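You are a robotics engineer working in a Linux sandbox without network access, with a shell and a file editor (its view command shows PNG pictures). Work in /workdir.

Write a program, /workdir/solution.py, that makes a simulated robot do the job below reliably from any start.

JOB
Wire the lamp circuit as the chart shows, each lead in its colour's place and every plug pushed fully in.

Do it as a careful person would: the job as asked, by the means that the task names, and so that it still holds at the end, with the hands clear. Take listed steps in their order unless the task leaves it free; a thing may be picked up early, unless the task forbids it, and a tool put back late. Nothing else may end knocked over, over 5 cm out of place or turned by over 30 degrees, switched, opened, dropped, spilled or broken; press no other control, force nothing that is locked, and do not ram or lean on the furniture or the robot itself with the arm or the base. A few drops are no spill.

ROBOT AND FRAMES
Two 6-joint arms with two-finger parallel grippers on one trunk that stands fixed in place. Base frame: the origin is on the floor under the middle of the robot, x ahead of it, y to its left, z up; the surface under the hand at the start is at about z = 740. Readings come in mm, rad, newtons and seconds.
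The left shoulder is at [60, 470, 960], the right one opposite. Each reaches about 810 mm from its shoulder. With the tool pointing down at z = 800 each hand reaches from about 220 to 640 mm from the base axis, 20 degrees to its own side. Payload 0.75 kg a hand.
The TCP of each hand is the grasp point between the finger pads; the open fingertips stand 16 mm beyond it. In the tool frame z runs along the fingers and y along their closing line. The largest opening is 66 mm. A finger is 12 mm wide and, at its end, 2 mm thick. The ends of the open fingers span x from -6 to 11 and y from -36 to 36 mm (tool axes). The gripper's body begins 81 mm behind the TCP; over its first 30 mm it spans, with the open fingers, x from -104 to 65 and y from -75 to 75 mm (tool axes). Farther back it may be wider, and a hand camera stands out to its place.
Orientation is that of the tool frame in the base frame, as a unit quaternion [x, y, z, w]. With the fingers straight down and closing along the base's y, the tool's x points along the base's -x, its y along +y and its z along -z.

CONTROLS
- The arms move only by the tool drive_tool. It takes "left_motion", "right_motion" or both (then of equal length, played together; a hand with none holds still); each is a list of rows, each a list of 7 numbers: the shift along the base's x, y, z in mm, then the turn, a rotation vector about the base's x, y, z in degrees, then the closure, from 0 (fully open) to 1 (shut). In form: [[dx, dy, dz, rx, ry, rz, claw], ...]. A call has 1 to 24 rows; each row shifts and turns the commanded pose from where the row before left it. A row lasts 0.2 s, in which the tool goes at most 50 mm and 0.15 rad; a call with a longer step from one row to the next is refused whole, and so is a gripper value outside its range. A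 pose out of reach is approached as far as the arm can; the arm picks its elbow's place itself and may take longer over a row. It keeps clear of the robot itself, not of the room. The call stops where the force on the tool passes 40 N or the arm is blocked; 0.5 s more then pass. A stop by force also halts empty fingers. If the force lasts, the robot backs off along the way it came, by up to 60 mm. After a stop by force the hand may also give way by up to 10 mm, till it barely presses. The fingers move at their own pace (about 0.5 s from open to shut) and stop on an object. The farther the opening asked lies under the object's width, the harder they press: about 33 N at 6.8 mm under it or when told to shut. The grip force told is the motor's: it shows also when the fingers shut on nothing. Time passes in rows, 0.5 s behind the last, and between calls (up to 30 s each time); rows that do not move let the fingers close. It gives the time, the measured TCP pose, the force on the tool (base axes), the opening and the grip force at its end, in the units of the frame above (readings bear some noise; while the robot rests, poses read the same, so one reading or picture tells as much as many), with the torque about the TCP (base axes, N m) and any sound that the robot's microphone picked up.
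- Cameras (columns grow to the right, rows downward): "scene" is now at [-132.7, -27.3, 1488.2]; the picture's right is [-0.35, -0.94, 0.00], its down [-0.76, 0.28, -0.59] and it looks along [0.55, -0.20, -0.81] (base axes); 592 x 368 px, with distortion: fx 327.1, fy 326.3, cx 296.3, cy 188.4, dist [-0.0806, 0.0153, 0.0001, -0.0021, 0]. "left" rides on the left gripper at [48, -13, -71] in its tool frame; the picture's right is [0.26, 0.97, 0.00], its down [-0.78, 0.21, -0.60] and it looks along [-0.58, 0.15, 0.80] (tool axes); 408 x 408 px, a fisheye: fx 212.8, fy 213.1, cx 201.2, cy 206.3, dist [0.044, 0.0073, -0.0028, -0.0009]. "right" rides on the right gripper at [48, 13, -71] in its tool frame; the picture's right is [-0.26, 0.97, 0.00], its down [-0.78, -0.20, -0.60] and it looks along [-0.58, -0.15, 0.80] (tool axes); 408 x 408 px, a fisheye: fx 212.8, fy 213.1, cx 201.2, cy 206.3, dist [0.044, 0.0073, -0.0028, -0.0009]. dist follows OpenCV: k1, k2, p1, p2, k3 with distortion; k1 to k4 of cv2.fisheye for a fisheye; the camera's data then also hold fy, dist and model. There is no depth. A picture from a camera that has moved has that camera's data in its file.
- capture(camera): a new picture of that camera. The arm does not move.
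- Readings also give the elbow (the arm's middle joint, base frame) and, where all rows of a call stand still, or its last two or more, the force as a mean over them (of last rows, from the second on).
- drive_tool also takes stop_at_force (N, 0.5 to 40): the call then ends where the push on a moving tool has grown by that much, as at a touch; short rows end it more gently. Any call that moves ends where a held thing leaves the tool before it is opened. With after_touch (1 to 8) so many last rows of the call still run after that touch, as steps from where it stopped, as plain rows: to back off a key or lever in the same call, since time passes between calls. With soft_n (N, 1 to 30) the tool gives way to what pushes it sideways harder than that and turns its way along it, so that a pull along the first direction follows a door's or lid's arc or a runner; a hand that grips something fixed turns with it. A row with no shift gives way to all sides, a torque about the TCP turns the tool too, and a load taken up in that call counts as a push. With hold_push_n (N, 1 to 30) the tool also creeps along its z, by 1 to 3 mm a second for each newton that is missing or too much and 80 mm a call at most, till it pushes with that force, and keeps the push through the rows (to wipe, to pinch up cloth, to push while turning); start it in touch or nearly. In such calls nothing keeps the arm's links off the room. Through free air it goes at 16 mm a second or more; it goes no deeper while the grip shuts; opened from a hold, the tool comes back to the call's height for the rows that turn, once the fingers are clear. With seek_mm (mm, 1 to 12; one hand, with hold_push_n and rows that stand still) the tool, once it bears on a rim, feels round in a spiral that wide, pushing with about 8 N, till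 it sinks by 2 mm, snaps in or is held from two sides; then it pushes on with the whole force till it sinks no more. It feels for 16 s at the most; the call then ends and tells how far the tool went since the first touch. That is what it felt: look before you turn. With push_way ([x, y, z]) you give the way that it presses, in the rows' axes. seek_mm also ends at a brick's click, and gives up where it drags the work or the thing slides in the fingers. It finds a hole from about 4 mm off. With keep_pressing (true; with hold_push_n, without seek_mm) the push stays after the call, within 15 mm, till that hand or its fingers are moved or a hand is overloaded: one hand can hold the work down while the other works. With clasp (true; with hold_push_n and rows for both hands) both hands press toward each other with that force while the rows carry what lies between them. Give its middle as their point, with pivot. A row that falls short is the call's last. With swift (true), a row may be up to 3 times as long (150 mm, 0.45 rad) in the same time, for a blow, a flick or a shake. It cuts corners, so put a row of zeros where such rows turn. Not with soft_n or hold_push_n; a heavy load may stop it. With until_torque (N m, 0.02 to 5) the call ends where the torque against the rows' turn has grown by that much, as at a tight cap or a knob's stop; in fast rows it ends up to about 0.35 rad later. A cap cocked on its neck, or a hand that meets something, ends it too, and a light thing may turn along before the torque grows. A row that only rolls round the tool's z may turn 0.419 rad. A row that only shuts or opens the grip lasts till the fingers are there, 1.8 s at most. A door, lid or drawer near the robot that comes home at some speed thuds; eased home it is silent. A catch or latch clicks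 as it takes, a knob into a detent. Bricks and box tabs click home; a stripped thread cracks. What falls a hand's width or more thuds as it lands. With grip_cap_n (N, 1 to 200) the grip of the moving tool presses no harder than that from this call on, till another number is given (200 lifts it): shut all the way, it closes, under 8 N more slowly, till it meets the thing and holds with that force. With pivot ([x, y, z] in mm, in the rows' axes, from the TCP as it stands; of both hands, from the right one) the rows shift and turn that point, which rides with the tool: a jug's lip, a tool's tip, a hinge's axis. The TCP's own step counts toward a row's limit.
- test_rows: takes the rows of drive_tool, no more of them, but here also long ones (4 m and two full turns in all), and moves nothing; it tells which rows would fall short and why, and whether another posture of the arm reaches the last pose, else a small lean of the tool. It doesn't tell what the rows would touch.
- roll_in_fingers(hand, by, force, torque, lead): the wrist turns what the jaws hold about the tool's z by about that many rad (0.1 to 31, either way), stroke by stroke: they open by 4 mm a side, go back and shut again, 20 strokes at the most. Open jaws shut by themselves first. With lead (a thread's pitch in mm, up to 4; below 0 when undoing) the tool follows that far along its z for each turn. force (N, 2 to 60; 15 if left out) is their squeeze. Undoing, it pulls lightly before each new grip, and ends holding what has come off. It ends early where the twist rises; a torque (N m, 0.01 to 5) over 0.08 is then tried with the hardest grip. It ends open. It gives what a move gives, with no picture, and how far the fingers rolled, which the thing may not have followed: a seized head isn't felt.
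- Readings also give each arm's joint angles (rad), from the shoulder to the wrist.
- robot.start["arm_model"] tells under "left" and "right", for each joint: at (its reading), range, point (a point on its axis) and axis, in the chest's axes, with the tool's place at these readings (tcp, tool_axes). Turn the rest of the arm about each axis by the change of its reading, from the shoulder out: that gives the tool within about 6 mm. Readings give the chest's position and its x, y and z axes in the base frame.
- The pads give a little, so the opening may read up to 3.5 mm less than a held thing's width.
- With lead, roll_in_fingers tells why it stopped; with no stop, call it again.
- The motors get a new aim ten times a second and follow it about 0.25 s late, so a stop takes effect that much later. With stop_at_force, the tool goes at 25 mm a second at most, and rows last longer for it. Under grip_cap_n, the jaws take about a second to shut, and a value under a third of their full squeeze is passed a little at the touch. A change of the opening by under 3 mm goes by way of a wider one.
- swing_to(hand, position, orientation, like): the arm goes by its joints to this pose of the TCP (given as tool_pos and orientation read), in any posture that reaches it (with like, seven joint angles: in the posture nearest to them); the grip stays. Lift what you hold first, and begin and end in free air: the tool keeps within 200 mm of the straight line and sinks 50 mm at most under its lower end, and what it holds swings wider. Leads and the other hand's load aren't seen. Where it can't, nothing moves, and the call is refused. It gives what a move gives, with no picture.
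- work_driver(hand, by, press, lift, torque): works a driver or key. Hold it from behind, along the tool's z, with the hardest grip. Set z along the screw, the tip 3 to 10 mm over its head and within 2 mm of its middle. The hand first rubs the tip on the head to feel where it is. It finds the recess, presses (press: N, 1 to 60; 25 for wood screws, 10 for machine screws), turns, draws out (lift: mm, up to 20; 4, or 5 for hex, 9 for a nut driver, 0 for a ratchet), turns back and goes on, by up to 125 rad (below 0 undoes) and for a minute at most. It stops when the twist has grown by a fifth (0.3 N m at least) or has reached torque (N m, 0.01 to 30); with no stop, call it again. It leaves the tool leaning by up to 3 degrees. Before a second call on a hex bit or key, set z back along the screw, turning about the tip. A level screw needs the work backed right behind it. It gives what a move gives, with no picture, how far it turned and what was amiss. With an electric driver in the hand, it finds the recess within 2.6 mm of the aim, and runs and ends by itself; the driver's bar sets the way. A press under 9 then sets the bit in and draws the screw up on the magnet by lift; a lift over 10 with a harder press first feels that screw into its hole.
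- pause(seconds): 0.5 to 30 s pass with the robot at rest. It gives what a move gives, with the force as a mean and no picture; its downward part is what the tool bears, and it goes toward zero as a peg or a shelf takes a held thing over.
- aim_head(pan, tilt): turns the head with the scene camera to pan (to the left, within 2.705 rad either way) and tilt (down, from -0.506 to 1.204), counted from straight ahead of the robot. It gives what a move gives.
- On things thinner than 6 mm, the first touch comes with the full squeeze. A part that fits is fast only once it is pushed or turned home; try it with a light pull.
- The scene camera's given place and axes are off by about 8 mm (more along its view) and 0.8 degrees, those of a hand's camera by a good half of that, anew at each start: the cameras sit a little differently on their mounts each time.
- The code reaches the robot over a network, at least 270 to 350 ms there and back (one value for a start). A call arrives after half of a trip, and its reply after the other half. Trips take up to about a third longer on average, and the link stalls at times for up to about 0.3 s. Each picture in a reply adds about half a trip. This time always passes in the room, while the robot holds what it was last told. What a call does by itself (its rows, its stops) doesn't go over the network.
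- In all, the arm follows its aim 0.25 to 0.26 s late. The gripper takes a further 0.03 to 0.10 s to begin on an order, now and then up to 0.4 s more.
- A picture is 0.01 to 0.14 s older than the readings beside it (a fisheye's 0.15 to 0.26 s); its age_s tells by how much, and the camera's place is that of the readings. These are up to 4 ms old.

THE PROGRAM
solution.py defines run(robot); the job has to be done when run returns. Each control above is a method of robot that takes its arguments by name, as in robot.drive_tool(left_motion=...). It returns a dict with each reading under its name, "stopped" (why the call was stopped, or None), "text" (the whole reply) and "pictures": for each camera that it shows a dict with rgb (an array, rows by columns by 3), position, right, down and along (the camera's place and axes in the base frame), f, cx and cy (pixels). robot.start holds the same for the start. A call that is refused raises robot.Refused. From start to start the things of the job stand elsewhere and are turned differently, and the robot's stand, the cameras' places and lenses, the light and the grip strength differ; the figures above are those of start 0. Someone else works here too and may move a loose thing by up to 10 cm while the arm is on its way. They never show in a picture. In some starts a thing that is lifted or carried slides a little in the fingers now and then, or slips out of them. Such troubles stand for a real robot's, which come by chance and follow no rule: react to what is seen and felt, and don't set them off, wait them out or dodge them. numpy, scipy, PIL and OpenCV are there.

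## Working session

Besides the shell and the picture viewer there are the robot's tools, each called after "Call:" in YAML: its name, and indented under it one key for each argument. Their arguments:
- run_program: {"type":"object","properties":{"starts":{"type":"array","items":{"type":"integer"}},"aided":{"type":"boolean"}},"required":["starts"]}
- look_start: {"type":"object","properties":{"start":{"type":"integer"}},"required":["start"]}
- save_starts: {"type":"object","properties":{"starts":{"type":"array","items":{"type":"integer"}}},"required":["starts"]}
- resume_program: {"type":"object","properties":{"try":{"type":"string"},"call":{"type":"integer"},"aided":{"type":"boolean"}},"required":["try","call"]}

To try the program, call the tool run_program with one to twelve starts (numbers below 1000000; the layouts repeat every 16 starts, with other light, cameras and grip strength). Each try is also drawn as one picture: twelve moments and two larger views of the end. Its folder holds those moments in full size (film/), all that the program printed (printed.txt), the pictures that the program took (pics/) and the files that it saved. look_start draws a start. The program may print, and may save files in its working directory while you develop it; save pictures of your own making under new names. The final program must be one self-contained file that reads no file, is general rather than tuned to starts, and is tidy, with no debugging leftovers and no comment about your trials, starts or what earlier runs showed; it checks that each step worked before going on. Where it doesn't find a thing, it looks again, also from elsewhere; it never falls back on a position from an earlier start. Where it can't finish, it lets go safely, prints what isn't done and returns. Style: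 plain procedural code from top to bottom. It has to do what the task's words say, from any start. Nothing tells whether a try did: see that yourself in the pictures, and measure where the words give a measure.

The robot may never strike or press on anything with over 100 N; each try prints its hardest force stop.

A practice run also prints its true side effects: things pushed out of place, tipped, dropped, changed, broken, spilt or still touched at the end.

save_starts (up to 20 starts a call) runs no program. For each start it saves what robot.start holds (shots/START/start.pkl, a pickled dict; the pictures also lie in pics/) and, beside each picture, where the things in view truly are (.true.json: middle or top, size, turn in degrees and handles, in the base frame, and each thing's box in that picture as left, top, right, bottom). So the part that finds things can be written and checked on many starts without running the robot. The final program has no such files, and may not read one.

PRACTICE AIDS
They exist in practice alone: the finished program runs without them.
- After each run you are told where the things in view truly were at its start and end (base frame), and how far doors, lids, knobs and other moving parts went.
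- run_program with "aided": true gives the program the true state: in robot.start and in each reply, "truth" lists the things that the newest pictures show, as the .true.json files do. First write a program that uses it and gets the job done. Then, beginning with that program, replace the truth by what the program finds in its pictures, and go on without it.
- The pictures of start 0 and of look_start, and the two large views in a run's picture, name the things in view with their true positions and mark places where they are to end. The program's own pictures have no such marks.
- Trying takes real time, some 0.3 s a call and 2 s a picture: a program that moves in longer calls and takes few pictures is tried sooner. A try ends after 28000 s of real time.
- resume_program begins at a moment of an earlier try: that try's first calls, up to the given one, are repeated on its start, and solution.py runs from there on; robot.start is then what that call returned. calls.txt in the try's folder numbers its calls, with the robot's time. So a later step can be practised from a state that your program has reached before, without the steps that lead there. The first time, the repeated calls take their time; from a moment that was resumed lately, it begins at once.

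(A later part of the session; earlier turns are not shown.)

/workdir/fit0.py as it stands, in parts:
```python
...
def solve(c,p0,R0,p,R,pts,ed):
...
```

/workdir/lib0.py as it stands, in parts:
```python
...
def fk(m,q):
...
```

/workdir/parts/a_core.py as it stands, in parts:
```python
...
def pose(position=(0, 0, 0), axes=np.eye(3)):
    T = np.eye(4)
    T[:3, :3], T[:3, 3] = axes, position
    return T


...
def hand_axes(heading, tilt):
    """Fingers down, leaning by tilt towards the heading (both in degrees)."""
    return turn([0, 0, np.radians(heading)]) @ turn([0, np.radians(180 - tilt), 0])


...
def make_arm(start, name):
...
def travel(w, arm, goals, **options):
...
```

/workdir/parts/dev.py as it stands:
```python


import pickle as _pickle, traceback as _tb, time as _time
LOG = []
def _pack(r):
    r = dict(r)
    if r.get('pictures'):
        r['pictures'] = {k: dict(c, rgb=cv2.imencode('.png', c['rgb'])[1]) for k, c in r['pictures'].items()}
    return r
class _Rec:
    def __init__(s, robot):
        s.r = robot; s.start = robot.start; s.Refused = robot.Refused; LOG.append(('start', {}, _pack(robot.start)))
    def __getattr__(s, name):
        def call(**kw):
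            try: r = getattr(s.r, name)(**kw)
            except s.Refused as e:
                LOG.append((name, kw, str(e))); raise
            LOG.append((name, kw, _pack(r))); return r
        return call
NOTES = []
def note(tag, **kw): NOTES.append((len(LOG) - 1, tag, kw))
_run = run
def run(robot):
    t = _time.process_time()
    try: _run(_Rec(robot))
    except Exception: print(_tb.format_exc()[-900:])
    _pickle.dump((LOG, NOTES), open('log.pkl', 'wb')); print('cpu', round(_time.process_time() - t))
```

```bash
cd /workdir && python3 - <<'EOF'
import pickle,numpy as np
np.set_printoptions(precision=1,suppress=True,linewidth=220,formatter={'float':lambda x:'%5.1f'%x})
L,N=pickle.load(open('runs/011_start5/log.pkl','rb'));q0=None
for i,tag,d in N:
    q=np.array(L[i][2]['right_joint angles'])[[0,1,3,4,5,6]]*1000
    print(tag.ljust(5),d['e'][:3],d['e'][3:]*1000,'' if q0 is None else (q-q0).round().astype(int).tolist());q0=q
print(q0)
EOF
```

```text
fine  [  6.8   2.9  -2.6] [-12.5  -5.5  -7.8] 
fine  [  6.8   2.9  -2.0] [-10.2  -5.5  -9.4] [0, 4, -2, 0, 0, -2]
fine  [  6.6   2.2  -1.5] [ -9.8  -5.2 -11.4] [0, 3, -4, 0, 0, 0]
fine  [  6.9   2.1  -1.8] [-10.2  -5.2  -9.4] [0, 0, -1, 0, 0, 0]
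fine  [  6.5   1.1  -1.2] [ -9.8  -5.2 -11.4] [0, 5, -6, 0, 0, -2]
fine  [  6.2   1.7  -1.7] [ -9.8  -3.2 -11.4] [-3, 0, 0, 0, 0, -1]
fine  [  6.4   1.8  -2.0] [ -9.8  -3.2 -11.4] [0, 0, 0, 0, 0, 0]
fine  [  4.9   1.8  -1.5] [ -9.8  -3.2 -11.4] [-2, 5, -7, 0, 0, -4]
fine  [  5.2   1.7  -1.8] [ -9.8  -3.2 -11.4] [-2, 0, 0, 0, 0, 0]
fine  [  5.2   1.3  -1.5] [ -9.8  -3.2 -11.4] [0, 4, -3, 0, 0, 0]
fine  [  5.2   1.0  -2.1] [ -9.8  -3.2 -11.4] [0, 2, -4, 0, 1, -2]
fine  [  4.9   2.0  -1.5] [ -7.8  -3.2 -11.1] [-1, 0, 0, 0, 0, -1]
fine  [  5.2   2.0  -1.8] [ -7.8  -3.2 -11.1] [0, 1, -1, 2, 0, 0]
fine  [  4.7   2.9  -1.8] [ -7.8  -3.2 -11.1] [-4, 0, 0, 0, 0, -4]
fine  [  4.9   2.9  -2.1] [ -7.8  -3.2 -11.1] [0, 0, -2, 0, 0, 0]
fine  [  5.1   2.7  -1.7] [ -7.8  -3.2 -11.1] [0, 4, -2, 0, 0, 0]
fine  [  5.4   2.7  -1.4] [ -7.5  -5.2 -13.0] [0, 2, 0, 0, 0, -1]
fine  [  5.7   2.6  -1.7] [ -7.5  -5.2 -13.0] [-2, 0, -2, 0, 0, 0]
fine  [  5.6   2.0  -1.0] [ -7.5  -5.2 -13.0] [0, 1, -1, 0, 0, 0]
fine  [  5.9   2.0  -1.3] [ -7.5  -5.2 -13.0] [0, 2, 0, 0, 0, -2]
fine  [  5.4   1.6  -2.1] [ -9.4  -3.2 -13.4] [-1, 2, -6, 1, 0, -2]
fine  [  5.0   2.0  -2.1] [ -7.8  -3.2 -11.1] [0, 0, 0, 0, 0, 0]
fine  [  5.3   1.8  -1.5] [ -9.4  -3.2 -13.4] [0, 2, -1, 0, 0, -2]
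fine  [  5.6   1.8  -1.8] [ -9.4  -3.2 -13.4] [-2, 1, -2, 0, 0, 0]
fine  [  5.9   1.6  -1.4] [ -9.4  -3.2 -13.4] [0, 2, 0, 0, 0, 0]
still [  5.7   1.4  -1.6] [ -7.8  -3.2 -11.1] [0, 0, -2, 0, 0, 0]
still [  5.4   1.3  -1.7] [ -9.8  -3.2 -11.4] [0, 0, -2, 0, 0, 0]
still [  5.3   1.4  -2.0] [ -9.8  -3.2 -11.4] [0, 0, 0, 0, 0, 0]
mid   [  5.4   1.4  -2.3] [ -9.4  -3.2 -13.4] [-4, 5, -7, 2, 0, -5]
mid   [  5.5   1.5  -2.1] [ -9.8  -3.2 -11.4] [-1, 6, -5, 0, 0, -3]
mid   [  6.0   1.5  -1.4] [ -9.8  -3.2 -11.4] [-4, 7, -5, 2, 0, -2]
mid   [  6.6   2.2  -1.0] [ -7.8  -5.5 -11.1] [-2, 3, -4, 0, 0, -2]
mid   [  6.5   1.1  -0.9] [ -7.8  -5.5 -11.1] [-1, 7, -8, 0, 0, -3]
mid   [  6.0   1.2  -0.8] [ -7.8  -3.2 -11.1] [-4, 7, -7, 2, 0, -4]
mid   [  6.3   1.8  -0.5] [ -5.9  -5.2 -10.7] [-3, 4, -5, 1, 0, -3]
mid   [  6.9   2.1  -0.3] [ -7.8  -5.5 -11.1] [-4, 5, -6, 0, 0, -4]
mid   [  6.3   1.7  -0.8] [ -7.5  -3.2 -13.0] [-3, 7, -8, 2, 0, -5]
mid   [  6.7   2.5  -0.4] [ -7.5  -5.6 -13.0] [-4, 3, -4, 0, 0, -4]
mid   [  5.5   2.4  -1.6] [ -9.8  -3.2 -11.4] [-3, 7, -12, 2, 0, -5]
mid   [  5.7   2.3  -1.5] [ -9.8  -3.2 -11.4] [-2, 6, -5, 2, 2, -3]
still [  5.4   2.2  -1.6] [ -9.8  -3.2 -11.4] [-2, 0, -2, 0, 0, 0]
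still [  5.0   2.2  -1.6] [ -9.8  -3.2 -11.4] [0, 0, -2, 0, 0, 0]
still [  4.8   2.1  -1.7] [ -9.8  -1.3 -11.4] [0, 1, 0, 0, 0, 0]
back  [  1.0   1.3   5.3] [  0.4  -9.5 -11.6] [63, -103, 126, -20, 7, 69]
fwd   [  5.4   3.3  -1.8] [ -2.6  -3.2  -6.1] [-17, 16, -28, 2, 2, -14]
slow  [  5.3   2.4  -1.7] [ -3.9  -3.2 -10.4] [-4, 7, -9, 2, 0, -6]
slow  [  6.2   1.8  -1.7] [ -4.2  -5.5  -8.4] [0, 5, -5, 0, 0, 0]
slow  [  6.3   2.1  -0.9] [ -4.2  -5.5  -8.4] [-3, 5, -5, 0, 0, -4]
slow  [  5.6   1.8  -0.8] [ -3.9  -3.2 -10.4] [-4, 9, -9, 2, -2, -5]
slow  [  6.2   1.9  -1.1] [ -4.2  -5.5  -8.4] [-2, 4, -4, 1, 0, -2]
slow  [  6.2   1.9  -0.8] [ -4.2  -5.5  -8.4] [-3, 5, -7, 0, 0, -3]
slow  [  5.5   1.8  -0.6] [ -5.9  -3.2 -10.7] [-4, 9, -10, 2, 0, -6]
slow  [  5.6   1.6   0.3] [ -4.2  -3.2  -8.4] [-3, 7, -5, 0, 0, -1]
slow  [  6.0   1.9  -0.0] [ -4.2  -3.2  -8.4] [-2, 3, -7, 2, 0, -4]
slow  [  5.7   1.3   0.2] [ -4.2  -3.2  -8.4] [-3, 7, -7, 0, 0, -3]
slow  [  4.7   1.3   1.6] [ -3.9  -5.6 -10.3] [-4, 11, -11, 2, 0, -6]
slow  [  5.7   1.7   1.1] [ -3.9  -5.6 -10.3] [-2, 1, -1, 0, -2, -1]
pitch [  5.5   1.7   1.0] [ -4.3  -2.6  -8.4] [0, 0, -2, 0, 0, 0]
pitch [  5.3   1.6   0.9] [ -4.3   2.0  -8.4] [-1, 0, 0, 0, 0, 0]
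pitch [  4.5   1.0   0.6] [-10.2  -3.6  -9.4] [-4, 4, -9, 15, 6, -13]
pitch [  4.4   1.0   0.6] [-10.2  -1.0  -9.4] [0, 0, 0, 0, 0, 0]
pitch [  5.4   1.5   0.6] [ -8.3  -4.6  -9.0] [0, 0, -2, 4, 7, -3]
pitch [  4.9   1.0   0.4] [ -8.3  -2.0  -9.0] [0, 3, -5, 1, 1, 0]
pitch [  4.7   1.0   0.3] [ -8.3   0.6  -9.0] [-2, 0, 0, 0, 0, 0]
pitch [  4.9   1.1   1.3] [ -6.0  -4.7 -10.6] [0, 4, -5, 4, 7, -5]
pitch [  4.8   1.0   1.2] [ -6.0  -2.0 -10.6] [0, 0, 0, 0, 0, 0]
pitch [  5.3   0.9   1.3] [ -4.1  -5.7 -10.2] [0, 3, -7, 5, 11, -6]
pitch [  5.1   0.9   1.2] [ -4.1  -1.1 -10.2] [0, 0, 0, 0, 0, 0]
pitch [  4.9   1.0   1.1] [ -4.1   1.5 -10.2] [-1, 0, -2, 0, 0, 0]
pitch [  4.9   2.0   1.6] [ -8.1  -8.0 -10.8] [-4, 0, 0, 14, 1, -12]
pitch [  4.8   1.9   1.5] [ -8.1  -5.4 -10.8] [-2, 0, 0, 0, 0, 0]
pitch [  4.6   1.8   1.5] [-10.1  -2.8 -11.1] [0, 0, -2, 0, 0, 0]
pitch [  5.5   2.0   1.4] [ -6.5  -4.1  -8.5] [0, 0, -1, 4, 7, -3]
pitch [  5.4   2.0   1.3] [ -6.5  -1.5  -8.4] [0, 2, 0, 1, 0, 0]
pitch [  5.3   1.9   1.2] [ -6.5   1.1  -8.4] [0, 0, 0, 0, 2, 0]
pitch [  5.7   1.6   1.2] [ -6.2  -4.1 -10.4] [0, 3, -9, 4, 9, -4]
pitch [  5.5   1.5   1.1] [ -6.2  -1.5 -10.4] [0, 0, 0, 0, 0, 0]
lat   [  5.3   2.0   1.0] [ -6.6  -1.5  -8.4] [0, 0, -2, 0, 0, 0]
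lat   [  4.8   2.1   1.5] [ -6.6  -1.5  -8.4] [0, 4, -5, 2, 3, -2]
lat   [  4.7   2.6   1.6] [ -6.6  -1.5  -8.4] [0, 0, 0, 0, 0, 0]
lat   [  4.5   3.0   1.9] [ -4.6  -1.8  -8.1] [0, 2, -2, 0, 2, 0]
lat   [  4.4   3.4   1.3] [ -4.6  -1.8  -8.1] [0, 0, -1, 0, 4, 0]
lat   [  4.2   3.7   1.5] [ -4.6  -1.8  -8.1] [0, 1, -4, 0, 0, 0]
lat   [  3.9   3.9   1.7] [ -4.6  -1.8  -8.1] [0, 2, -2, 0, 0, 0]
lat   [  3.6   4.1   1.0] [ -4.6  -1.5  -8.1] [0, 2, -3, 0, 1, 0]
lat   [  3.1   4.2   1.1] [ -4.9  -1.5  -6.1] [0, 2, -4, 0, 2, 0]
lat   [  3.0   4.5   0.8] [ -4.9  -1.5  -6.1] [0, 0, 0, 0, 0, 0]
lat   [  3.0   5.0   0.8] [ -4.9  -1.5  -6.1] [0, 0, -1, 0, 2, 0]
lat   [  3.0   5.3   0.7] [ -4.9  -1.5  -6.1] [0, 0, 0, 0, 0, 0]
lat   [  2.8   5.4   0.9] [ -4.6  -1.5  -8.1] [0, 1, -4, 0, 2, 0]
lat   [  2.6   5.4   0.8] [ -4.6  -1.5  -8.1] [2, 2, -3, 0, 1, 0]
lat   [  2.5   5.5   0.6] [ -4.6  -1.5  -8.1] [0, 0, 0, 0, 0, 0]
lat   [  2.3   5.5   0.6] [ -4.6  -1.5  -8.1] [0, 4, -4, 0, 2, 0]
lat   [  2.2   5.4   0.7] [ -4.6  -1.5  -8.1] [0, 0, -3, 0, 2, 2]
lat   [  2.1   5.4   0.8] [ -4.6  -1.5  -8.1] [2, 1, -2, 0, 0, 0]
lat   [  2.2   5.8   0.6] [ -4.6  -1.5  -8.1] [0, 2, -2, 0, 0, 0]
lat   [  2.1   5.9   0.8] [ -4.6  -1.5  -8.1] [0, 2, -2, 0, 2, 0]
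lat-  [  1.9   5.2   0.9] [ -4.6  -1.5  -8.1] [0, 0, -1, 0, 0, 0]
lat-  [  1.9   4.5   0.8] [ -4.6  -1.5  -8.1] [0, 0, 0, 0, 0, 0]
lat-  [  1.9   3.9   1.0] [ -4.6  -1.5  -8.1] [0, 2, -2, 0, 0, 0]
lat-  [  1.7   3.2   0.9] [ -4.6  -1.5  -8.1] [0, 0, 0, 0, 0, 0]
lat-  [  1.7   2.6   0.9] [ -6.6  -1.5  -8.4] [0, 0, 0, 0, 0, 0]
lat-  [  1.4   1.7   0.8] [ -6.2   0.4 -10.4] [2, 0, 0, 0, -4, 0]
lat-  [  1.4   1.2   0.9] [ -6.2   0.4 -10.4] [0, 0, 0, 0, 0, 0]
lat-  [  1.5   0.7   1.0] [ -6.2   0.4 -10.4] [0, 0, 2, 0, 0, 0]
lat-  [  1.5   0.3   1.2] [ -6.2   0.4 -10.4] [-2, 0, 0, 0, 0, 0]
lat-  [  1.5  -0.2   1.3] [ -6.2   0.4 -10.4] [0, 0, 0, 0, -2, 0]
lat-  [  2.1  -0.1   3.2] [ -6.2  -1.8 -10.4] [0, 0, 7, 0, -3, 0]
lat-  [  2.2  -0.5   3.4] [ -6.2  -1.8 -10.4] [0, 0, 0, 0, 0, 0]
lat-  [  2.5  -0.7   3.8] [ -6.2  -1.8 -10.4] [0, 0, 1, 0, -2, 0]
lat-  [  2.6  -1.1   3.9] [ -4.3  -3.8 -10.1] [0, 0, 0, 0, 0, 0]
lat-  [  3.0  -1.1   5.0] [ -4.3  -3.8 -10.1] [0, 0, 4, 0, 0, 0]
lat-  [  3.0  -1.4   5.0] [ -4.3  -3.8 -10.1] [0, -2, 0, 0, 0, 0]
lat-  [  3.4  -0.3   6.8] [ -0.3  -5.8  -9.4] [-2, 0, 7, 0, -3, 0]
lat-  [  3.3  -0.7   6.8] [ -0.3  -5.8  -9.4] [0, 0, 0, 0, 0, 0]
lat-  [  3.3  -1.0   6.8] [ -0.3  -5.8  -9.4] [0, 0, 2, 0, 0, 0]
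lat-  [  3.3  -1.3   6.9] [ -0.3  -5.8  -9.4] [0, 0, 0, 0, 0, -2]
up    [  4.3  -0.7   9.1] [  3.9  -9.8 -10.8] [0, 0, 5, 0, -2, 0]
up    [  4.4  -0.3  10.0] [  3.9  -9.8 -10.8] [-2, -2, 2, 0, 0, 0]
up    [  4.6   0.5  11.1] [  3.6 -11.7  -8.8] [0, 0, 0, 0, 3, 0]
up    [  4.8   0.7  11.7] [  3.6 -11.7  -8.8] [0, -2, 0, 0, 2, -1]
up    [  5.5   1.4  12.8] [  7.9 -16.0 -10.2] [0, 0, 0, 1, 4, -2]
up    [  5.4   1.4  13.4] [  7.9 -16.0 -10.2] [0, 0, 0, 0, 0, 0]
up    [  5.0   1.3  13.9] [  7.9 -16.0 -10.2] [0, -1, 0, 0, 1, 0]
up    [  6.0   1.7  14.9] [  9.8 -18.0  -9.9] [0, 0, 0, 0, 4, -2]
up    [  5.7   1.8  14.8] [ 10.1 -18.0 -11.8] [0, 0, -4, 0, 3, -1]
up    [  5.5   1.9  15.1] [ 12.1 -18.0 -11.5] [0, -2, -2, 0, 4, 0]
up    [  5.6   2.1  15.4] [  9.8 -18.0  -9.9] [0, 0, 0, 2, 0, 0]
up    [  5.7   2.3  15.9] [ 11.8 -18.0  -9.6] [-1, -2, 0, 0, 3, 0]
up    [  6.0   2.5  15.7] [ 12.1 -20.0 -11.5] [0, -2, -1, 0, 4, -2]
up    [  5.4   2.2  14.7] [ 11.8 -18.0  -9.6] [0, 0, -6, 0, 5, 0]
up    [  5.5   2.3  15.3] [ 11.8 -20.0  -9.5] [0, 0, -1, 0, 2, 0]
up    [  5.7   2.7  15.5] [ 13.8 -20.0  -9.2] [0, -1, 0, 2, 3, -2]
up    [  5.5   2.8  15.3] [ 13.8 -20.0  -9.2] [0, -2, -2, 0, 2, 0]
up    [  5.8   2.6  15.8] [ 13.8 -20.0  -9.2] [0, 0, 0, 0, 2, -2]
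up    [  5.8   2.9  15.1] [ 13.8 -20.0  -9.2] [0, -4, -2, 0, 3, -1]
up    [  5.6   2.8  15.6] [ 11.8 -20.0  -9.5] [0, 0, -2, 0, 2, 0]
up    [  5.7   2.9  15.8] [ 13.8 -20.0  -9.2] [0, 0, -1, 0, 4, 0]
up    [  5.6   3.0  15.8] [ 13.8 -20.0  -9.2] [0, 0, -2, 2, 1, -2]
up    [  5.7   3.1  16.4] [ 13.8 -20.0  -9.2] [0, -1, -2, 0, 2, 0]
up    [  5.7   3.1  15.5] [ 13.8 -20.0  -9.2] [0, -2, -2, 0, 5, -2]
[756.0 569.0 1272.0 -230.0 1115.0 829.0]
```

```bash
cd /workdir && python3 - <<'EOF'
from lib0 import *
np.set_printoptions(precision=1,suppress=True,linewidth=220,formatter={'float':lambda x:'%6.2f'%x})
m=pickle.load(open('shots/5/start.pkl','rb'))['arm_model']['right']
A=[];B=[]
for f in('runs/006_start5','runs/005_start5','runs/011_start5'):
  L=pickle.load(open(f+'/log.pkl','rb'));h='right';a=[];b=[]
  if '011' in f: R=[(L[0][i][2],d['e']) for i,t,d in L[1]]
  else: R=[(r,np.r_[cmd[1]-r[h+'_tool_pos'],(Rot.from_matrix(cmd[2])*Rot.from_quat(r[h+'_orientation']).inv()).as_rotvec()]) for tag,cmd,r in L if tag in('push','pre','relax')]
  for r,e in R:
    q=np.array(r[h+'_joint angles'])[J];Jm=fk(m,q)[2];lag=np.linalg.solve(Jm,e)
    F=np.r_[r[h+'_wrist_force'],np.array(r[h+'_moment'])*1000];tau=-Jm.T@F/1000
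    a.append(lag);b.append(tau)
    if '006' in f:print(lag*1000,tau,F[:3],F[3:]/1000)
  a=np.array(a);b=np.array(b);print(f,[(round(np.polyfit(a[:,j],b[:,j],1)[0],1),round(np.corrcoef(a[:,j],b[:,j])[0,1],2)) for j in range(6)])
EOF
```

```text
[ -0.61   0.47   0.89  -1.20  -1.81  -0.95] [  0.00   0.31  -1.72  -0.26  -0.91  -0.00] [ -4.80  -4.80   2.70] [  0.06  -0.05   0.03]
[ -2.11   0.76   0.31  -0.74  -2.34  -2.75] [  0.31  -0.42  -2.12  -0.37  -0.97  -0.06] [ -4.40  -5.10   1.20] [  0.10  -0.01  -0.01]
[ -1.27   4.85  -4.25  -0.76   0.86  -0.76] [  0.05  -0.33  -2.09  -0.37  -0.93  -0.04] [ -4.90  -4.90   1.40] [  0.10  -0.04   0.01]
[ -0.48   4.00  -5.55  -2.71   0.65   1.18] [  0.07  -0.10  -2.00  -0.32  -1.05  -0.01] [ -4.90  -4.80   2.10] [ -0.04   0.00  -0.03]
[ -2.01   3.01  -4.49  -2.61  -0.17  -0.20] [  0.91  -0.35  -2.24  -0.22  -1.29  -0.01] [ -3.90  -6.10   1.70] [ -0.03  -0.02  -0.03]
[ -3.85   1.38  -6.62   1.48   0.31  -4.14] [ -0.00  -0.76  -1.97  -0.45  -0.83  -0.02] [ -3.90  -3.60   0.50] [ -0.02   0.21  -0.03]
[ -4.82   2.92 -10.17   3.13   3.26  -7.60] [  0.00  -0.82  -3.19  -0.59  -1.41  -0.05] [ -7.20  -6.70   1.50] [  0.05   0.01  -0.03]
[ -6.12   1.28  -8.40   7.83   0.92 -11.99] [ -0.41   0.31  -2.39  -0.51  -1.24  -0.09] [ -7.60  -5.80   3.50] [  0.05  -0.06  -0.08]
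[ -6.74   2.31  -9.58   4.87  -0.00 -12.08] [  0.66   0.09  -3.14  -0.45  -1.78  -0.10] [ -7.70  -8.70   3.70] [  0.08  -0.10  -0.07]
[-10.10   5.54 -15.00   2.98   0.21 -12.37] [ -0.36  -0.02  -3.64  -0.68  -1.85  -0.12] [-10.50  -8.50   4.00] [  0.05  -0.17  -0.11]
[-13.36   7.07 -16.76   1.38  -5.31 -12.99] [ -0.47   0.44  -4.29  -0.83  -2.30  -0.16] [-13.20 -10.60   5.90] [  0.08  -0.18  -0.14]
[-18.41   6.04 -17.24  -3.29  -9.18 -13.70] [ -0.55   1.41  -4.61  -0.90  -2.76  -0.19] [-15.70 -12.60   8.80] [  0.06  -0.19  -0.19]
[-22.60   5.46 -17.57  -7.70 -13.04 -13.66] [ -1.02   0.53  -5.47  -1.15  -2.95  -0.18] [-17.30 -12.80   7.70] [  0.01  -0.09  -0.20]
[-25.03   6.93 -19.67 -11.04  -9.78 -12.38] [ -1.56   0.54  -5.63  -1.32  -2.91  -0.24] [-18.70 -12.70   7.80] [  0.09  -0.11  -0.22]
[-29.63   6.81 -20.77  -9.31 -10.51 -16.35] [ -1.91   1.38  -5.09  -1.30  -2.81  -0.26] [-19.10 -12.10   9.40] [  0.08  -0.10  -0.25]
[-33.43   3.79 -16.83  -9.47 -12.13 -15.35] [ -1.96   0.55  -5.63  -1.37  -2.92  -0.20] [-19.30 -12.30   8.00] [  0.04  -0.05  -0.21]
[-36.95   2.97 -16.87  -8.67 -10.78 -17.94] [ -2.50   0.64  -5.51  -1.50  -2.82  -0.25] [-20.00 -11.40   8.10] [  0.03  -0.01  -0.27]
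[-30.67  -0.59 -10.53  -4.26  -0.80 -14.87] [ -1.45  -0.04  -3.85  -0.99  -1.95  -0.17] [-12.90  -7.60   4.50] [ -0.03   0.02  -0.21]
[-34.78   1.60 -12.27 -12.71  -8.28 -10.62] [ -2.10   0.38  -5.06  -1.31  -2.57  -0.23] [-18.00 -10.60   6.80] [  0.08  -0.06  -0.22]
[-39.22   3.70 -17.66 -12.63  -9.27 -11.48] [ -2.41   0.58  -5.51  -1.48  -2.85  -0.25] [-20.00 -11.60   7.90] [  0.10   0.00  -0.23]
[-43.29   3.08 -19.60 -15.00 -12.36 -15.57] [ -2.16   1.15  -5.74  -1.42  -3.24  -0.24] [-21.20 -13.30   9.70] [  0.05  -0.04  -0.24]
[-20.21 -15.24   8.72  -4.97   4.62  -6.40] [ -2.68   1.54   2.21  -0.27   1.28  -0.12] [ -0.20   6.90   1.40] [  0.00   0.14  -0.14]
runs/006_start5 [(np.float64(69.3), np.float64(0.9)), (np.float64(-23.4), np.float64(-0.16)), (np.float64(234.3), np.float64(0.94)), (np.float64(57.0), np.float64(0.77)), (np.float64(164.9), np.float64(0.87)), (np.float64(13.2), np.float64(0.87))]
runs/005_start5 [(np.float64(76.2), np.float64(0.98)), (np.float64(76.9), np.float64(0.46)), (np.float64(163.6), np.float64(0.94)), (np.float64(79.3), np.float64(0.91)), (np.float64(108.6), np.float64(0.72)), (np.float64(4.9), np.float64(0.36))]
runs/011_start5 [(np.float64(44.3), np.float64(0.36)), (np.float64(16.4), np.float64(0.29)), (np.float64(192.8), np.float64(0.79)), (np.float64(15.0), np.float64(0.33)), (np.float64(33.9), np.float64(0.12)), (np.float64(4.2), np.float64(0.34))]
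```

```bash
cd /workdir && cat > parts/t_ctl.py <<'EOF'


def run(robot):
    w=SimpleNamespace(robot=robot);A=[make_arm(robot.start,n) for n in('left','right')]
    for a in A:travel(w,a,[pose([300,450*a.side,1000],hand_axes(0,0))])
    robot.aim_head(pan=0,tilt=0.85);robot.capture(camera='scene')
    for a in A:
        for y in((260,60) if a.side>0 else (-260,-80)):
            travel(w,a,[pose([380,y,890],hand_axes(0,0))],rest=1);robot.capture(camera=a.name)
        travel(w,a,[pose([350,(150 if a.side>0 else -150),860],hand_axes(0,22))],rest=1);robot.capture(camera=a.name)
        travel(w,a,[pose([300,450*a.side,1000],hand_axes(0,0))])
EOF
cat parts/a_core.py parts/t_ctl.py parts/dev.py > solution.py
```

```text
(no output)
```

Call:
run_program:
  starts: [0,1,2,3,4,6,7,9,11,12,13,14]
  aided: true

```text
start 0: the program ran to its end; ended at 29 s after 18 calls; force stops 0; side effects: none; picture: runs/012_start0/film.png
truly, at the start (base frame, mm): red test lead middle [275.0, 137.0, 743.0]; red banana plug middle [364.0, 204.0, 746.0], turned -99.0 degrees; red banana plug middle [338.0, 46.0, 746.0], turned -99.0 degrees; yellow test lead middle [247.0, 108.0, 742.0]; yellow banana plug middle [356.0, 237.0, 746.0], turned -89.0 degrees; yellow banana plug middle [360.0, -17.0, 746.0], turned -89.0 degrees; blue test lead middle [277.0, -165.0, 743.0]; blue banana plug middle [374.0, -111.0, 746.0], turned -107.0 degrees; blue banana plug middle [326.0, -264.0, 746.0], turned -107.0 degrees; black test lead middle [266.0, -192.0, 742.0]; black banana plug middle [381.0, -68.0, 746.0], turned -92.0 degrees; black banana plug middle [373.0, -322.0, 746.0], turned -92.0 degrees; battery supply middle [493.0, 55.0, 795.0], turned -92.0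 degrees; switch box middle [500.0, 197.0, 780.0], turned -90.0 degrees; ammeter middle [500.0, -100.0, 802.0], turned -90.0 degrees; lamp box middle [500.0, -242.0, 800.0], turned -90.0 degrees
truly, at the end (base frame, mm): red test lead middle [275.0, 137.0, 743.0]; red banana plug middle [364.0, 204.0, 746.0], turned -99.0 degrees; red banana plug middle [338.0, 46.0, 746.0], turned -99.0 degrees; yellow test lead middle [247.0, 108.0, 742.0]; yellow banana plug middle [356.0, 237.0, 746.0], turned -89.0 degrees; yellow banana plug middle [360.0, -17.0, 746.0], turned -89.0 degrees; blue test lead middle [277.0, -165.0, 743.0]; blue banana plug middle [374.0, -111.0, 746.0], turned -107.0 degrees; blue banana plug middle [326.0, -264.0, 746.0], turned -107.0 degrees; black test lead middle [266.0, -192.0, 742.0]; black banana plug middle [381.0, -68.0, 746.0], turned -92.0 degrees; black banana plug middle [373.0, -322.0, 746.0], turned -92.0 degrees; red t-shirt middle [506.0, -569.0, 774.0]; lamp box middle [500.0, -242.0, 800.0], turned -90.0 degrees; switch box middle [500.0, 197.0, 780.0], turned -90.0 degrees
cpu 0

start 1: the program ran to its end; ended at 29 s after 18 calls; force stops 0; side effects: none; picture: runs/012_start1/film.png
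truly, at the start (base frame, mm): red test lead middle [305.0, 253.0, 743.0]; red banana plug middle [402.0, 307.0, 746.0], turned -107.0 degrees; red banana plug middle [355.0, 154.0, 746.0], turned -107.0 degrees; yellow test lead middle [270.0, 241.0, 742.0]; yellow banana plug middle [392.0, 357.0, 746.0], turned -95.0 degrees; yellow banana plug middle [368.0, 104.0, 746.0], turned -95.0 degrees; blue test lead middle [305.0, -104.0, 743.0]; blue banana plug middle [368.0, -12.0, 746.0], turned -80.0 degrees; blue banana plug middle [394.0, -170.0, 746.0], turned -80.0 degrees; black test lead middle [277.0, -22.0, 742.0]; black banana plug middle [435.0, 36.0, 746.0], turned -119.0 degrees; black banana plug middle [313.0, -187.0, 746.0], turned -119.0 degrees; switch box middle [544.0, 303.0, 780.0], turned -85.0 degrees; ammeter middle [545.0, 4.0, 802.0], turned -91.0 degrees; lamp box middle [548.0, -141.0, 800.0], turned -93.0 degrees; battery supply middle [550.0, 155.0, 795.0], turned -90.0 degrees
truly, at the end (base frame, mm): red test lead middle [305.0, 253.0, 743.0]; red banana plug middle [402.0, 307.0, 746.0], turned -107.0 degrees; red banana plug middle [355.0, 154.0, 746.0], turned -107.0 degrees; yellow test lead middle [270.0, 241.0, 742.0]; yellow banana plug middle [392.0, 357.0, 746.0], turned -95.0 degrees; yellow banana plug middle [368.0, 104.0, 746.0], turned -95.0 degrees; blue test lead middle [305.0, -104.0, 743.0]; blue banana plug middle [368.0, -12.0, 746.0], turned -80.0 degrees; blue banana plug middle [394.0, -170.0, 746.0], turned -80.0 degrees; black test lead middle [277.0, -22.0, 742.0]; black banana plug middle [435.0, 36.0, 746.0], turned -119.0 degrees; black banana plug middle [313.0, -187.0, 746.0], turned -119.0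 degrees; red t-shirt middle [556.0, -469.0, 774.0]; switch box middle [544.0, 303.0, 780.0], turned -85.0 degrees; battery supply middle [550.0, 155.0, 795.0], turned -90.0 degrees
cpu 0

start 2: the program ran to its end; ended at 30 s after 18 calls; force stops 0; side effects: none; picture: runs/012_start2/film.png
truly, at the start (base frame, mm): red test lead middle [399.0, 180.0, 743.0]; red banana plug middle [482.0, 253.0, 746.0], turned -94.0 degrees; red banana plug middle [469.0, 94.0, 746.0], turned -94.0 degrees; yellow test lead middle [360.0, 173.0, 742.0]; yellow banana plug middle [457.0, 311.0, 746.0], turned -84.0 degrees; yellow banana plug middle [484.0, 58.0, 746.0], turned -84.0 degrees; blue test lead middle [379.0, -108.0, 743.0]; blue banana plug middle [476.0, -54.0, 746.0], turned -107.0 degrees; blue banana plug middle [429.0, -207.0, 746.0], turned -107.0 degrees; black test lead middle [334.0, -122.0, 742.0]; black banana plug middle [443.0, 6.0, 746.0], turned -89.0 degrees; black banana plug middle [447.0, -248.0, 746.0], turned -89.0 degrees; switch box middle [590.0, 254.0, 780.0], turned -87.0 degrees; battery supply middle [600.0, 105.0, 795.0], turned -90.0 degrees; ammeter middle [600.0, -50.0, 802.0], turned -90.0 degrees; lamp box middle [592.0, -190.0, 800.0], turned -91.0 degrees
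truly, at the end (base frame, mm): red test lead middle [399.0, 180.0, 743.0]; red banana plug middle [482.0, 253.0, 746.0], turned -94.0 degrees; red banana plug middle [469.0, 94.0, 746.0], turned -94.0 degrees; yellow test lead middle [360.0, 173.0, 742.0]; yellow banana plug middle [457.0, 311.0, 746.0], turned -84.0 degrees; yellow banana plug middle [484.0, 58.0, 746.0], turned -84.0 degrees; blue test lead middle [379.0, -108.0, 743.0]; blue banana plug middle [476.0, -54.0, 746.0], turned -107.0 degrees; blue banana plug middle [429.0, -207.0, 746.0], turned -107.0 degrees; black test lead middle [334.0, -122.0, 742.0]; black banana plug middle [443.0, 6.0, 746.0], turned -89.0 degrees; black banana plug middle [447.0, -248.0, 746.0], turned -89.0 degrees; red t-shirt middle [606.0, -519.0, 774.0]; switch box middle [590.0, 254.0, 780.0], turned -87.0 degrees
cpu 0

start 3: the program ran to its end; ended at 30 s after 18 calls; force stops 0; side effects: none; picture: runs/012_start3/film.png
truly, at the start (base frame, mm): red test lead middle [278.0, 92.0, 743.0]; red banana plug middle [367.0, 158.0, 746.0], turned -100.0 degrees; red banana plug middle [340.0, 0.0, 746.0], turned -100.0 degrees; yellow test lead middle [253.0, 68.0, 742.0]; yellow banana plug middle [348.0, 207.0, 746.0], turned -83.0 degrees; yellow banana plug middle [378.0, -45.0, 746.0], turned -83.0 degrees; blue test lead middle [288.0, -233.0, 743.0]; blue banana plug middle [367.0, -155.0, 746.0], turned -91.0 degrees; blue banana plug middle [363.0, -315.0, 746.0], turned -91.0 degrees; black test lead middle [261.0, -259.0, 742.0]; black banana plug middle [362.0, -123.0, 746.0], turned -86.0 degrees; black banana plug middle [381.0, -377.0, 746.0], turned -86.0 degrees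; battery supply middle [500.0, 5.0, 795.0], turned -90.0 degrees; ammeter middle [493.0, -151.0, 802.0], turned -94.0 degrees; switch box middle [496.0, 155.0, 780.0], turned -92.0 degrees; lamp box middle [500.0, -292.0, 800.0], turned -90.0 degrees
truly, at the end (base frame, mm): red test lead middle [278.0, 92.0, 743.0]; red banana plug middle [367.0, 158.0, 746.0], turned -100.0 degrees; red banana plug middle [340.0, 0.0, 746.0], turned -100.0 degrees; yellow test lead middle [253.0, 68.0, 742.0]; yellow banana plug middle [348.0, 207.0, 746.0], turned -83.0 degrees; yellow banana plug middle [378.0, -45.0, 746.0], turned -83.0 degrees; blue test lead middle [288.0, -233.0, 743.0]; blue banana plug middle [367.0, -155.0, 746.0], turned -91.0 degrees; blue banana plug middle [363.0, -315.0, 746.0], turned -91.0 degrees; black test lead middle [261.0, -259.0, 742.0]; black banana plug middle [362.0, -123.0, 746.0], turned -86.0 degrees; black banana plug middle [381.0, -377.0, 746.0], turned -86.0 degrees; lamp box middle [500.0, -292.0, 800.0], turned -90.0 degrees; red t-shirt middle [506.0, -619.0, 774.0]; ammeter middle [493.0, -151.0, 802.0], turned -94.0 degrees; switch box middle [496.0, 155.0, 780.0], turned -92.0 degrees
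cpu 0

start 4: the program ran to its end; ended at 29 s after 18 calls; force stops 0; side effects: none; picture: runs/012_start4/film.png
truly, at the start (base frame, mm): red test lead middle [311.0, 145.0, 743.0]; red banana plug middle [396.0, 217.0, 746.0], turned -96.0 degrees; red banana plug middle [378.0, 57.0, 746.0], turned -96.0 degrees; yellow test lead middle [278.0, 135.0, 742.0]; yellow banana plug middle [380.0, 270.0, 746.0], turned -86.0 degrees; yellow banana plug middle [398.0, 16.0, 746.0], turned -86.0 degrees; blue test lead middle [301.0, -168.0, 743.0]; blue banana plug middle [354.0, -71.0, 746.0], turned -75.0 degrees; blue banana plug middle [396.0, -226.0, 746.0], turned -75.0 degrees; black test lead middle [234.0, -164.0, 742.0]; black banana plug middle [336.0, -29.0, 746.0], turned -86.0 degrees; black banana plug middle [353.0, -283.0, 746.0], turned -86.0 degrees; battery supply middle [548.0, 53.0, 795.0], turned -92.0 degrees; switch box middle [543.0, 197.0, 780.0], turned -92.0 degrees; ammeter middle [548.0, -103.0, 802.0], turned -89.0 degrees; lamp box middle [550.0, -242.0, 800.0], turned -90.0 degrees
truly, at the end (base frame, mm): red test lead middle [311.0, 145.0, 743.0]; red banana plug middle [396.0, 217.0, 746.0], turned -96.0 degrees; red banana plug middle [378.0, 57.0, 746.0], turned -96.0 degrees; yellow test lead middle [278.0, 135.0, 742.0]; yellow banana plug middle [380.0, 270.0, 746.0], turned -86.0 degrees; yellow banana plug middle [398.0, 16.0, 746.0], turned -86.0 degrees; blue test lead middle [301.0, -168.0, 743.0]; blue banana plug middle [354.0, -71.0, 746.0], turned -75.0 degrees; blue banana plug middle [396.0, -226.0, 746.0], turned -75.0 degrees; black test lead middle [234.0, -164.0, 742.0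]; black banana plug middle [336.0, -29.0, 746.0], turned -86.0 degrees; black banana plug middle [353.0, -283.0, 746.0], turned -86.0 degrees; red t-shirt middle [556.0, -569.0, 774.0]; lamp box middle [550.0, -242.0, 800.0], turned -90.0 degrees; switch box middle [543.0, 197.0, 780.0], turned -92.0 degrees
cpu 0

start 6: the program ran to its end; ended at 30 s after 18 calls; force stops 0; side effects: none; picture: runs/012_start6/film.png
truly, at the start (base frame, mm): red test lead middle [381.0, 89.0, 743.0]; red banana plug middle [410.0, 196.0, 746.0], turned -61.0 degrees; red banana plug middle [487.0, 56.0, 746.0], turned -61.0 degrees; yellow test lead middle [338.0, 141.0, 742.0]; yellow banana plug middle [472.0, 243.0, 746.0], turned -101.0 degrees; yellow banana plug middle [422.0, -6.0, 746.0], turned -101.0 degrees; blue test lead middle [360.0, -170.0, 743.0]; blue banana plug middle [465.0, -133.0, 746.0], turned -117.0 degrees; blue banana plug middle [392.0, -276.0, 746.0], turned -117.0 degrees; black test lead middle [337.0, -220.0, 742.0]; black banana plug middle [422.0, -74.0, 746.0], turned -79.0 degrees; black banana plug middle [470.0, -324.0, 746.0], turned -79.0 degrees; battery supply middle [600.0, 55.0, 795.0], turned -90.0 degrees; switch box middle [593.0, 194.0, 780.0], turned -84.0 degrees; ammeter middle [591.0, -94.0, 802.0], turned -90.0 degrees
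truly, at the end (base frame, mm): red test lead middle [381.0, 89.0, 743.0]; red banana plug middle [410.0, 196.0, 746.0], turned -61.0 degrees; red banana plug middle [487.0, 56.0, 746.0], turned -61.0 degrees; yellow test lead middle [338.0, 141.0, 742.0]; yellow banana plug middle [472.0, 243.0, 746.0], turned -101.0 degrees; yellow banana plug middle [422.0, -6.0, 746.0], turned -101.0 degrees; blue test lead middle [360.0, -170.0, 743.0]; blue banana plug middle [465.0, -133.0, 746.0], turned -117.0 degrees; blue banana plug middle [392.0, -276.0, 746.0], turned -117.0 degrees; black test lead middle [337.0, -220.0, 742.0]; black banana plug middle [422.0, -74.0, 746.0], turned -79.0 degrees; black banana plug middle [470.0, -324.0, 746.0], turned -79.0 degrees; red t-shirt middle [606.0, -569.0, 774.0]; lamp box middle [596.0, -242.0, 800.0], turned -89.0 degrees; switch box middle [593.0, 194.0, 780.0], turned -84.0 degrees
cpu 0

start 7: the program ran to its end; ended at 30 s after 18 calls; force stops 0; side effects: none; picture: runs/012_start7/film.png
truly, at the start (base frame, mm): red test lead middle [303.0, 95.0, 743.0]; red banana plug middle [382.0, 173.0, 746.0], turned -92.0 degrees; red banana plug middle [378.0, 13.0, 746.0], turned -92.0 degrees; yellow test lead middle [270.0, 102.0, 742.0]; yellow banana plug middle [386.0, 225.0, 746.0], turned -92.0 degrees; yellow banana plug middle [377.0, -29.0, 746.0], turned -92.0 degrees; blue test lead middle [207.0, -214.0, 745.0]; blue banana plug middle [283.0, -132.0, 746.0], turned -88.0 degrees; blue banana plug middle [284.0, -292.0, 746.0], turned -88.0 degrees; black test lead middle [252.0, -201.0, 742.0]; black banana plug middle [365.0, -76.0, 746.0], turned -91.0 degrees; black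 banana plug middle [360.0, -330.0, 746.0], turned -91.0 degrees; battery supply middle [500.0, 5.0, 795.0], turned -90.0 degrees; switch box middle [487.0, 150.0, 780.0], turned -90.0 degrees; ammeter middle [500.0, -150.0, 802.0], turned -90.0 degrees; lamp box middle [500.0, -292.0, 800.0], turned -90.0 degrees
truly, at the end (base frame, mm): red test lead middle [303.0, 95.0, 743.0]; red banana plug middle [382.0, 173.0, 746.0], turned -92.0 degrees; red banana plug middle [378.0, 13.0, 746.0], turned -92.0 degrees; yellow test lead middle [270.0, 102.0, 742.0]; yellow banana plug middle [386.0, 225.0, 746.0], turned -92.0 degrees; yellow banana plug middle [377.0, -29.0, 746.0], turned -92.0 degrees; blue test lead middle [207.0, -214.0, 745.0]; blue banana plug middle [283.0, -132.0, 746.0], turned -88.0 degrees; blue banana plug middle [284.0, -292.0, 746.0], turned -88.0 degrees; black test lead middle [252.0, -201.0, 742.0]; black banana plug middle [365.0, -76.0, 746.0], turned -91.0 degrees; black banana plug middle [360.0, -330.0, 746.0], turned -91.0 degrees; lamp box middle [500.0, -292.0, 800.0], turned -90.0 degrees; red t-shirt middle [506.0, -619.0, 774.0]; ammeter middle [500.0, -150.0, 802.0], turned -90.0 degrees; switch box middle [487.0, 150.0, 780.0], turned -90.0 degrees
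cpu 0

start 9: the program ran to its end; ended at 30 s after 18 calls; force stops 0; side effects: none; picture: runs/012_start9/film.png
truly, at the start (base frame, mm): red test lead middle [289.0, 265.0, 743.0]; red banana plug middle [339.0, 364.0, 746.0], turned -73.0 degrees; red banana plug middle [386.0, 211.0, 746.0], turned -73.0 degrees; yellow test lead middle [215.0, 277.0, 742.0]; yellow banana plug middle [321.0, 409.0, 746.0], turned -88.0 degrees; yellow banana plug middle [332.0, 155.0, 746.0], turned -87.0 degrees; blue test lead middle [212.0, -14.0, 743.0]; blue banana plug middle [283.0, 71.0, 746.0], turned -86.0 degrees; blue banana plug middle [294.0, -89.0, 746.0], turned -86.0 degrees; black test lead middle [215.0, -1.0, 742.0]; black banana plug middle [334.0, 118.0, 746.0], turned -94.0 degrees; black banana plug middle [317.0, -135.0, 746.0], turned -94.0 degrees; ammeter middle [493.0, 51.0, 802.0], turned -92.0 degrees; lamp box middle [495.0, -90.0, 800.0], turned -95.0 degrees; battery supply middle [500.0, 205.0, 795.0], turned -90.0 degrees; switch box middle [500.0, 347.0, 780.0], turned -90.0 degrees
truly, at the end (base frame, mm): red test lead middle [289.0, 265.0, 743.0]; red banana plug middle [339.0, 364.0, 746.0], turned -73.0 degrees; red banana plug middle [386.0, 211.0, 746.0], turned -73.0 degrees; yellow test lead middle [215.0, 277.0, 742.0]; yellow banana plug middle [321.0, 409.0, 746.0], turned -88.0 degrees; yellow banana plug middle [332.0, 155.0, 746.0], turned -87.0 degrees; blue test lead middle [212.0, -14.0, 743.0]; blue banana plug middle [283.0, 71.0, 746.0], turned -86.0 degrees; blue banana plug middle [294.0, -89.0, 746.0], turned -86.0 degrees; black test lead middle [215.0, -1.0, 742.0]; black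 banana plug middle [334.0, 118.0, 746.0], turned -94.0 degrees; black banana plug middle [317.0, -135.0, 746.0], turned -94.0 degrees; red t-shirt middle [506.0, -419.0, 774.0]; switch box middle [500.0, 347.0, 780.0], turned -90.0 degrees; battery supply middle [500.0, 205.0, 795.0], turned -90.0 degrees
cpu 0

start 11: the program ran to its end; ended at 29 s after 18 calls; force stops 0; side effects: none; picture: runs/012_start11/film.png
truly, at the start (base frame, mm): red test lead middle [288.0, 239.0, 743.0]; red banana plug middle [360.0, 323.0, 746.0], turned -87.0 degrees; red banana plug middle [368.0, 163.0, 746.0], turned -87.0 degrees; yellow test lead middle [239.0, 261.0, 742.0]; yellow banana plug middle [360.0, 378.0, 746.0], turned -95.0 degrees; yellow banana plug middle [339.0, 125.0, 746.0], turned -95.0 degrees; blue test lead middle [237.0, 4.0, 743.0]; blue banana plug middle [314.0, 78.0, 746.0], turned -94.0 degrees; blue banana plug middle [314.0, -81.0, 746.0], turned -94.0 degrees; black test lead middle [255.0, -78.0, 743.0]; black banana plug middle [382.0, 34.0, 746.0], turned -97.0 degrees; black banana plug middle [350.0, -219.0, 746.0], turned -97.0 degrees; ammeter middle [499.0, -4.0, 802.0], turned -89.0 degrees; switch box middle [489.0, 302.0, 780.0], turned -86.0 degrees; battery supply middle [490.0, 161.0, 795.0], turned -87.0 degrees; lamp box middle [496.0, -154.0, 800.0], turned -96.0 degrees
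truly, at the end (base frame, mm): red test lead middle [288.0, 239.0, 743.0]; red banana plug middle [360.0, 323.0, 746.0], turned -87.0 degrees; red banana plug middle [368.0, 163.0, 746.0], turned -87.0 degrees; yellow test lead middle [239.0, 261.0, 742.0]; yellow banana plug middle [360.0, 378.0, 746.0], turned -95.0 degrees; yellow banana plug middle [339.0, 125.0, 746.0], turned -95.0 degrees; blue test lead middle [237.0, 4.0, 743.0]; blue banana plug middle [314.0, 78.0, 746.0], turned -94.0 degrees; blue banana plug middle [314.0, -81.0, 746.0], turned -94.0 degrees; black test lead middle [255.0, -78.0, 743.0]; black banana plug middle [382.0, 34.0, 746.0], turned -97.0 degrees; black banana plug middle [350.0, -219.0, 746.0], turned -97.0 degrees; red t-shirt middle [506.0, -469.0, 774.0]; switch box middle [489.0, 302.0, 780.0], turned -86.0 degrees; battery supply middle [490.0, 161.0, 795.0], turned -87.0 degrees; lamp box middle [496.0, -154.0, 800.0], turned -96.0 degrees
cpu 0

start 12: the program ran to its end; ended at 29 s after 18 calls; force stops 0; side effects: none; picture: runs/012_start12/film.png
truly, at the start (base frame, mm): red test lead middle [301.0, 259.0, 743.0]; red banana plug middle [374.0, 343.0, 746.0], turned -87.0 degrees; red banana plug middle [382.0, 183.0, 746.0], turned -87.0 degrees; yellow test lead middle [283.0, 249.0, 742.0]; yellow banana plug middle [391.0, 379.0, 746.0], turned -88.0 degrees; yellow banana plug middle [398.0, 125.0, 746.0], turned -88.0 degrees; blue test lead middle [327.0, -14.0, 743.0]; blue banana plug middle [392.0, 57.0, 746.0], turned -99.0 degrees; blue banana plug middle [417.0, -85.0, 746.0], turned -86.0 degrees; black test lead middle [305.0, -41.0, 742.0]; black banana plug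 middle [412.0, 92.0, 746.0], turned -82.0 degrees; black banana plug middle [425.0, -161.0, 746.0], turned -90.0 degrees; switch box middle [543.0, 345.0, 780.0], turned -86.0 degrees; ammeter middle [549.0, 45.0, 802.0], turned -91.0 degrees; battery supply middle [550.0, 205.0, 795.0], turned -90.0 degrees; lamp box middle [536.0, -93.0, 800.0], turned -88.0 degrees
truly, at the end (base frame, mm): red test lead middle [301.0, 259.0, 743.0]; red banana plug middle [374.0, 343.0, 746.0], turned -87.0 degrees; red banana plug middle [382.0, 183.0, 746.0], turned -87.0 degrees; yellow test lead middle [283.0, 249.0, 742.0]; yellow banana plug middle [391.0, 379.0, 746.0], turned -88.0 degrees; yellow banana plug middle [398.0, 125.0, 746.0], turned -88.0 degrees; blue test lead middle [327.0, -14.0, 743.0]; blue banana plug middle [392.0, 57.0, 746.0], turned -99.0 degrees; blue banana plug middle [417.0, -85.0, 746.0], turned -86.0 degrees; black test lead middle [305.0, -41.0, 742.0]; black banana plug middle [412.0, 92.0, 746.0], turned -82.0 degrees; black banana plug middle [425.0, -161.0, 746.0], turned -90.0 degrees; switch box middle [543.0, 345.0, 780.0], turned -86.0 degrees; red t-shirt middle [556.0, -419.0, 774.0]; battery supply middle [550.0, 205.0, 795.0], turned -90.0 degrees
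cpu 0

start 13: the program ran to its end; ended at 29 s after 18 calls; force stops 0; side effects: none; picture: runs/012_start13/film.png
truly, at the start (base frame, mm): red test lead middle [266.0, 144.0, 743.0]; red banana plug middle [371.0, 181.0, 746.0], turned -117.0 degrees; red banana plug middle [298.0, 38.0, 746.0], turned -117.0 degrees; yellow test lead middle [229.0, 120.0, 742.0]; yellow banana plug middle [337.0, 249.0, 746.0], turned -89.0 degrees; yellow banana plug middle [342.0, -5.0, 746.0], turned -89.0 degrees; blue test lead middle [294.0, -186.0, 743.0]; blue banana plug middle [353.0, -93.0, 746.0], turned -79.0 degrees; blue banana plug middle [385.0, -249.0, 746.0], turned -79.0 degrees; black test lead middle [263.0, -148.0, 742.0]; black banana plug middle [394.0, -41.0, 746.0], turned -100.0 degrees; black banana plug middle [350.0, -292.0, 746.0], turned -100.0 degrees; battery supply middle [500.0, 55.0, 795.0], turned -90.0 degrees; switch box middle [486.0, 192.0, 780.0], turned -92.0 degrees; ammeter middle [500.0, -100.0, 802.0], turned -90.0 degrees; lamp box middle [500.0, -242.0, 800.0], turned -90.0 degrees
truly, at the end (base frame, mm): red test lead middle [266.0, 144.0, 743.0]; red banana plug middle [371.0, 181.0, 746.0], turned -117.0 degrees; red banana plug middle [298.0, 38.0, 746.0], turned -117.0 degrees; yellow test lead middle [229.0, 120.0, 742.0]; yellow banana plug middle [337.0, 249.0, 746.0], turned -89.0 degrees; yellow banana plug middle [342.0, -5.0, 746.0], turned -89.0 degrees; blue test lead middle [294.0, -186.0, 743.0]; blue banana plug middle [353.0, -93.0, 746.0], turned -79.0 degrees; blue banana plug middle [385.0, -249.0, 746.0], turned -79.0 degrees; black test lead middle [263.0, -148.0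, 742.0]; black banana plug middle [394.0, -41.0, 746.0], turned -100.0 degrees; black banana plug middle [350.0, -292.0, 746.0], turned -100.0 degrees; red t-shirt middle [506.0, -569.0, 774.0]; lamp box middle [500.0, -242.0, 800.0], turned -90.0 degrees; switch box middle [486.0, 192.0, 780.0], turned -92.0 degrees; ammeter middle [500.0, -100.0, 802.0], turned -90.0 degrees
cpu 0

start 14: the program ran to its end; ended at 29 s after 18 calls; force stops 0; side effects: none; picture: runs/012_start14/film.png
truly, at the start (base frame, mm): red test lead middle [318.0, 22.0, 745.0]; red banana plug middle [325.0, 124.0, 746.0], turned -54.0 degrees; red banana plug middle [429.0, 22.0, 746.0], turned -45.0 degrees; yellow test lead middle [323.0, 97.0, 742.0]; yellow banana plug middle [436.0, 221.0, 746.0], turned -91.0 degrees; yellow banana plug middle [430.0, -33.0, 746.0], turned -91.0 degrees; blue test lead middle [312.0, -244.0, 743.0]; blue banana plug middle [382.0, -162.0, 746.0], turned -85.0 degrees; blue banana plug middle [396.0, -321.0, 746.0], turned -85.0 degrees; black test lead middle [250.0, -161.0, 742.0]; black banana plug middle [400.0, -84.0, 746.0], turned -112.0 degrees; black banana plug middle [306.0, -320.0, 746.0], turned -112.0 degrees; ammeter middle [546.0, -147.0, 802.0], turned -88.0 degrees; lamp box middle [550.0, -292.0, 800.0], turned -90.0 degrees; battery supply middle [550.0, 5.0, 795.0], turned -90.0 degrees; switch box middle [550.0, 147.0, 780.0], turned -90.0 degrees
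truly, at the end (base frame, mm): red test lead middle [318.0, 22.0, 745.0]; red banana plug middle [325.0, 124.0, 746.0], turned -54.0 degrees; red banana plug middle [429.0, 22.0, 746.0], turned -45.0 degrees; yellow test lead middle [323.0, 97.0, 742.0]; yellow banana plug middle [436.0, 221.0, 746.0], turned -91.0 degrees; yellow banana plug middle [430.0, -33.0, 746.0], turned -91.0 degrees; blue test lead middle [312.0, -244.0, 743.0]; blue banana plug middle [382.0, -162.0, 746.0], turned -85.0 degrees; blue banana plug middle [396.0, -321.0, 746.0], turned -85.0 degrees; black test lead middle [250.0, -161.0, 742.0]; black banana plug middle [400.0, -84.0, 746.0], turned -112.0 degrees; black banana plug middle [306.0, -320.0, 746.0], turned -112.0 degrees; lamp box middle [550.0, -292.0, 800.0], turned -90.0 degrees; red t-shirt middle [556.0, -619.0, 774.0]; ammeter middle [546.0, -147.0, 802.0], turned -88.0 degrees
cpu 0
```

```bash
cd /workdir && ls runs/012_start1/pics
```

```text
000_left.json
000_left.png
000_right.json
000_right.png
000_scene.json
000_scene.png
005_scene.json
005_scene.png
007_left.json
007_left.png
010_left.json
010_left.png
012_left.json
012_left.png
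016_right.json
016_right.png
019_right.json
019_right.png
021_right.json
021_right.png
```

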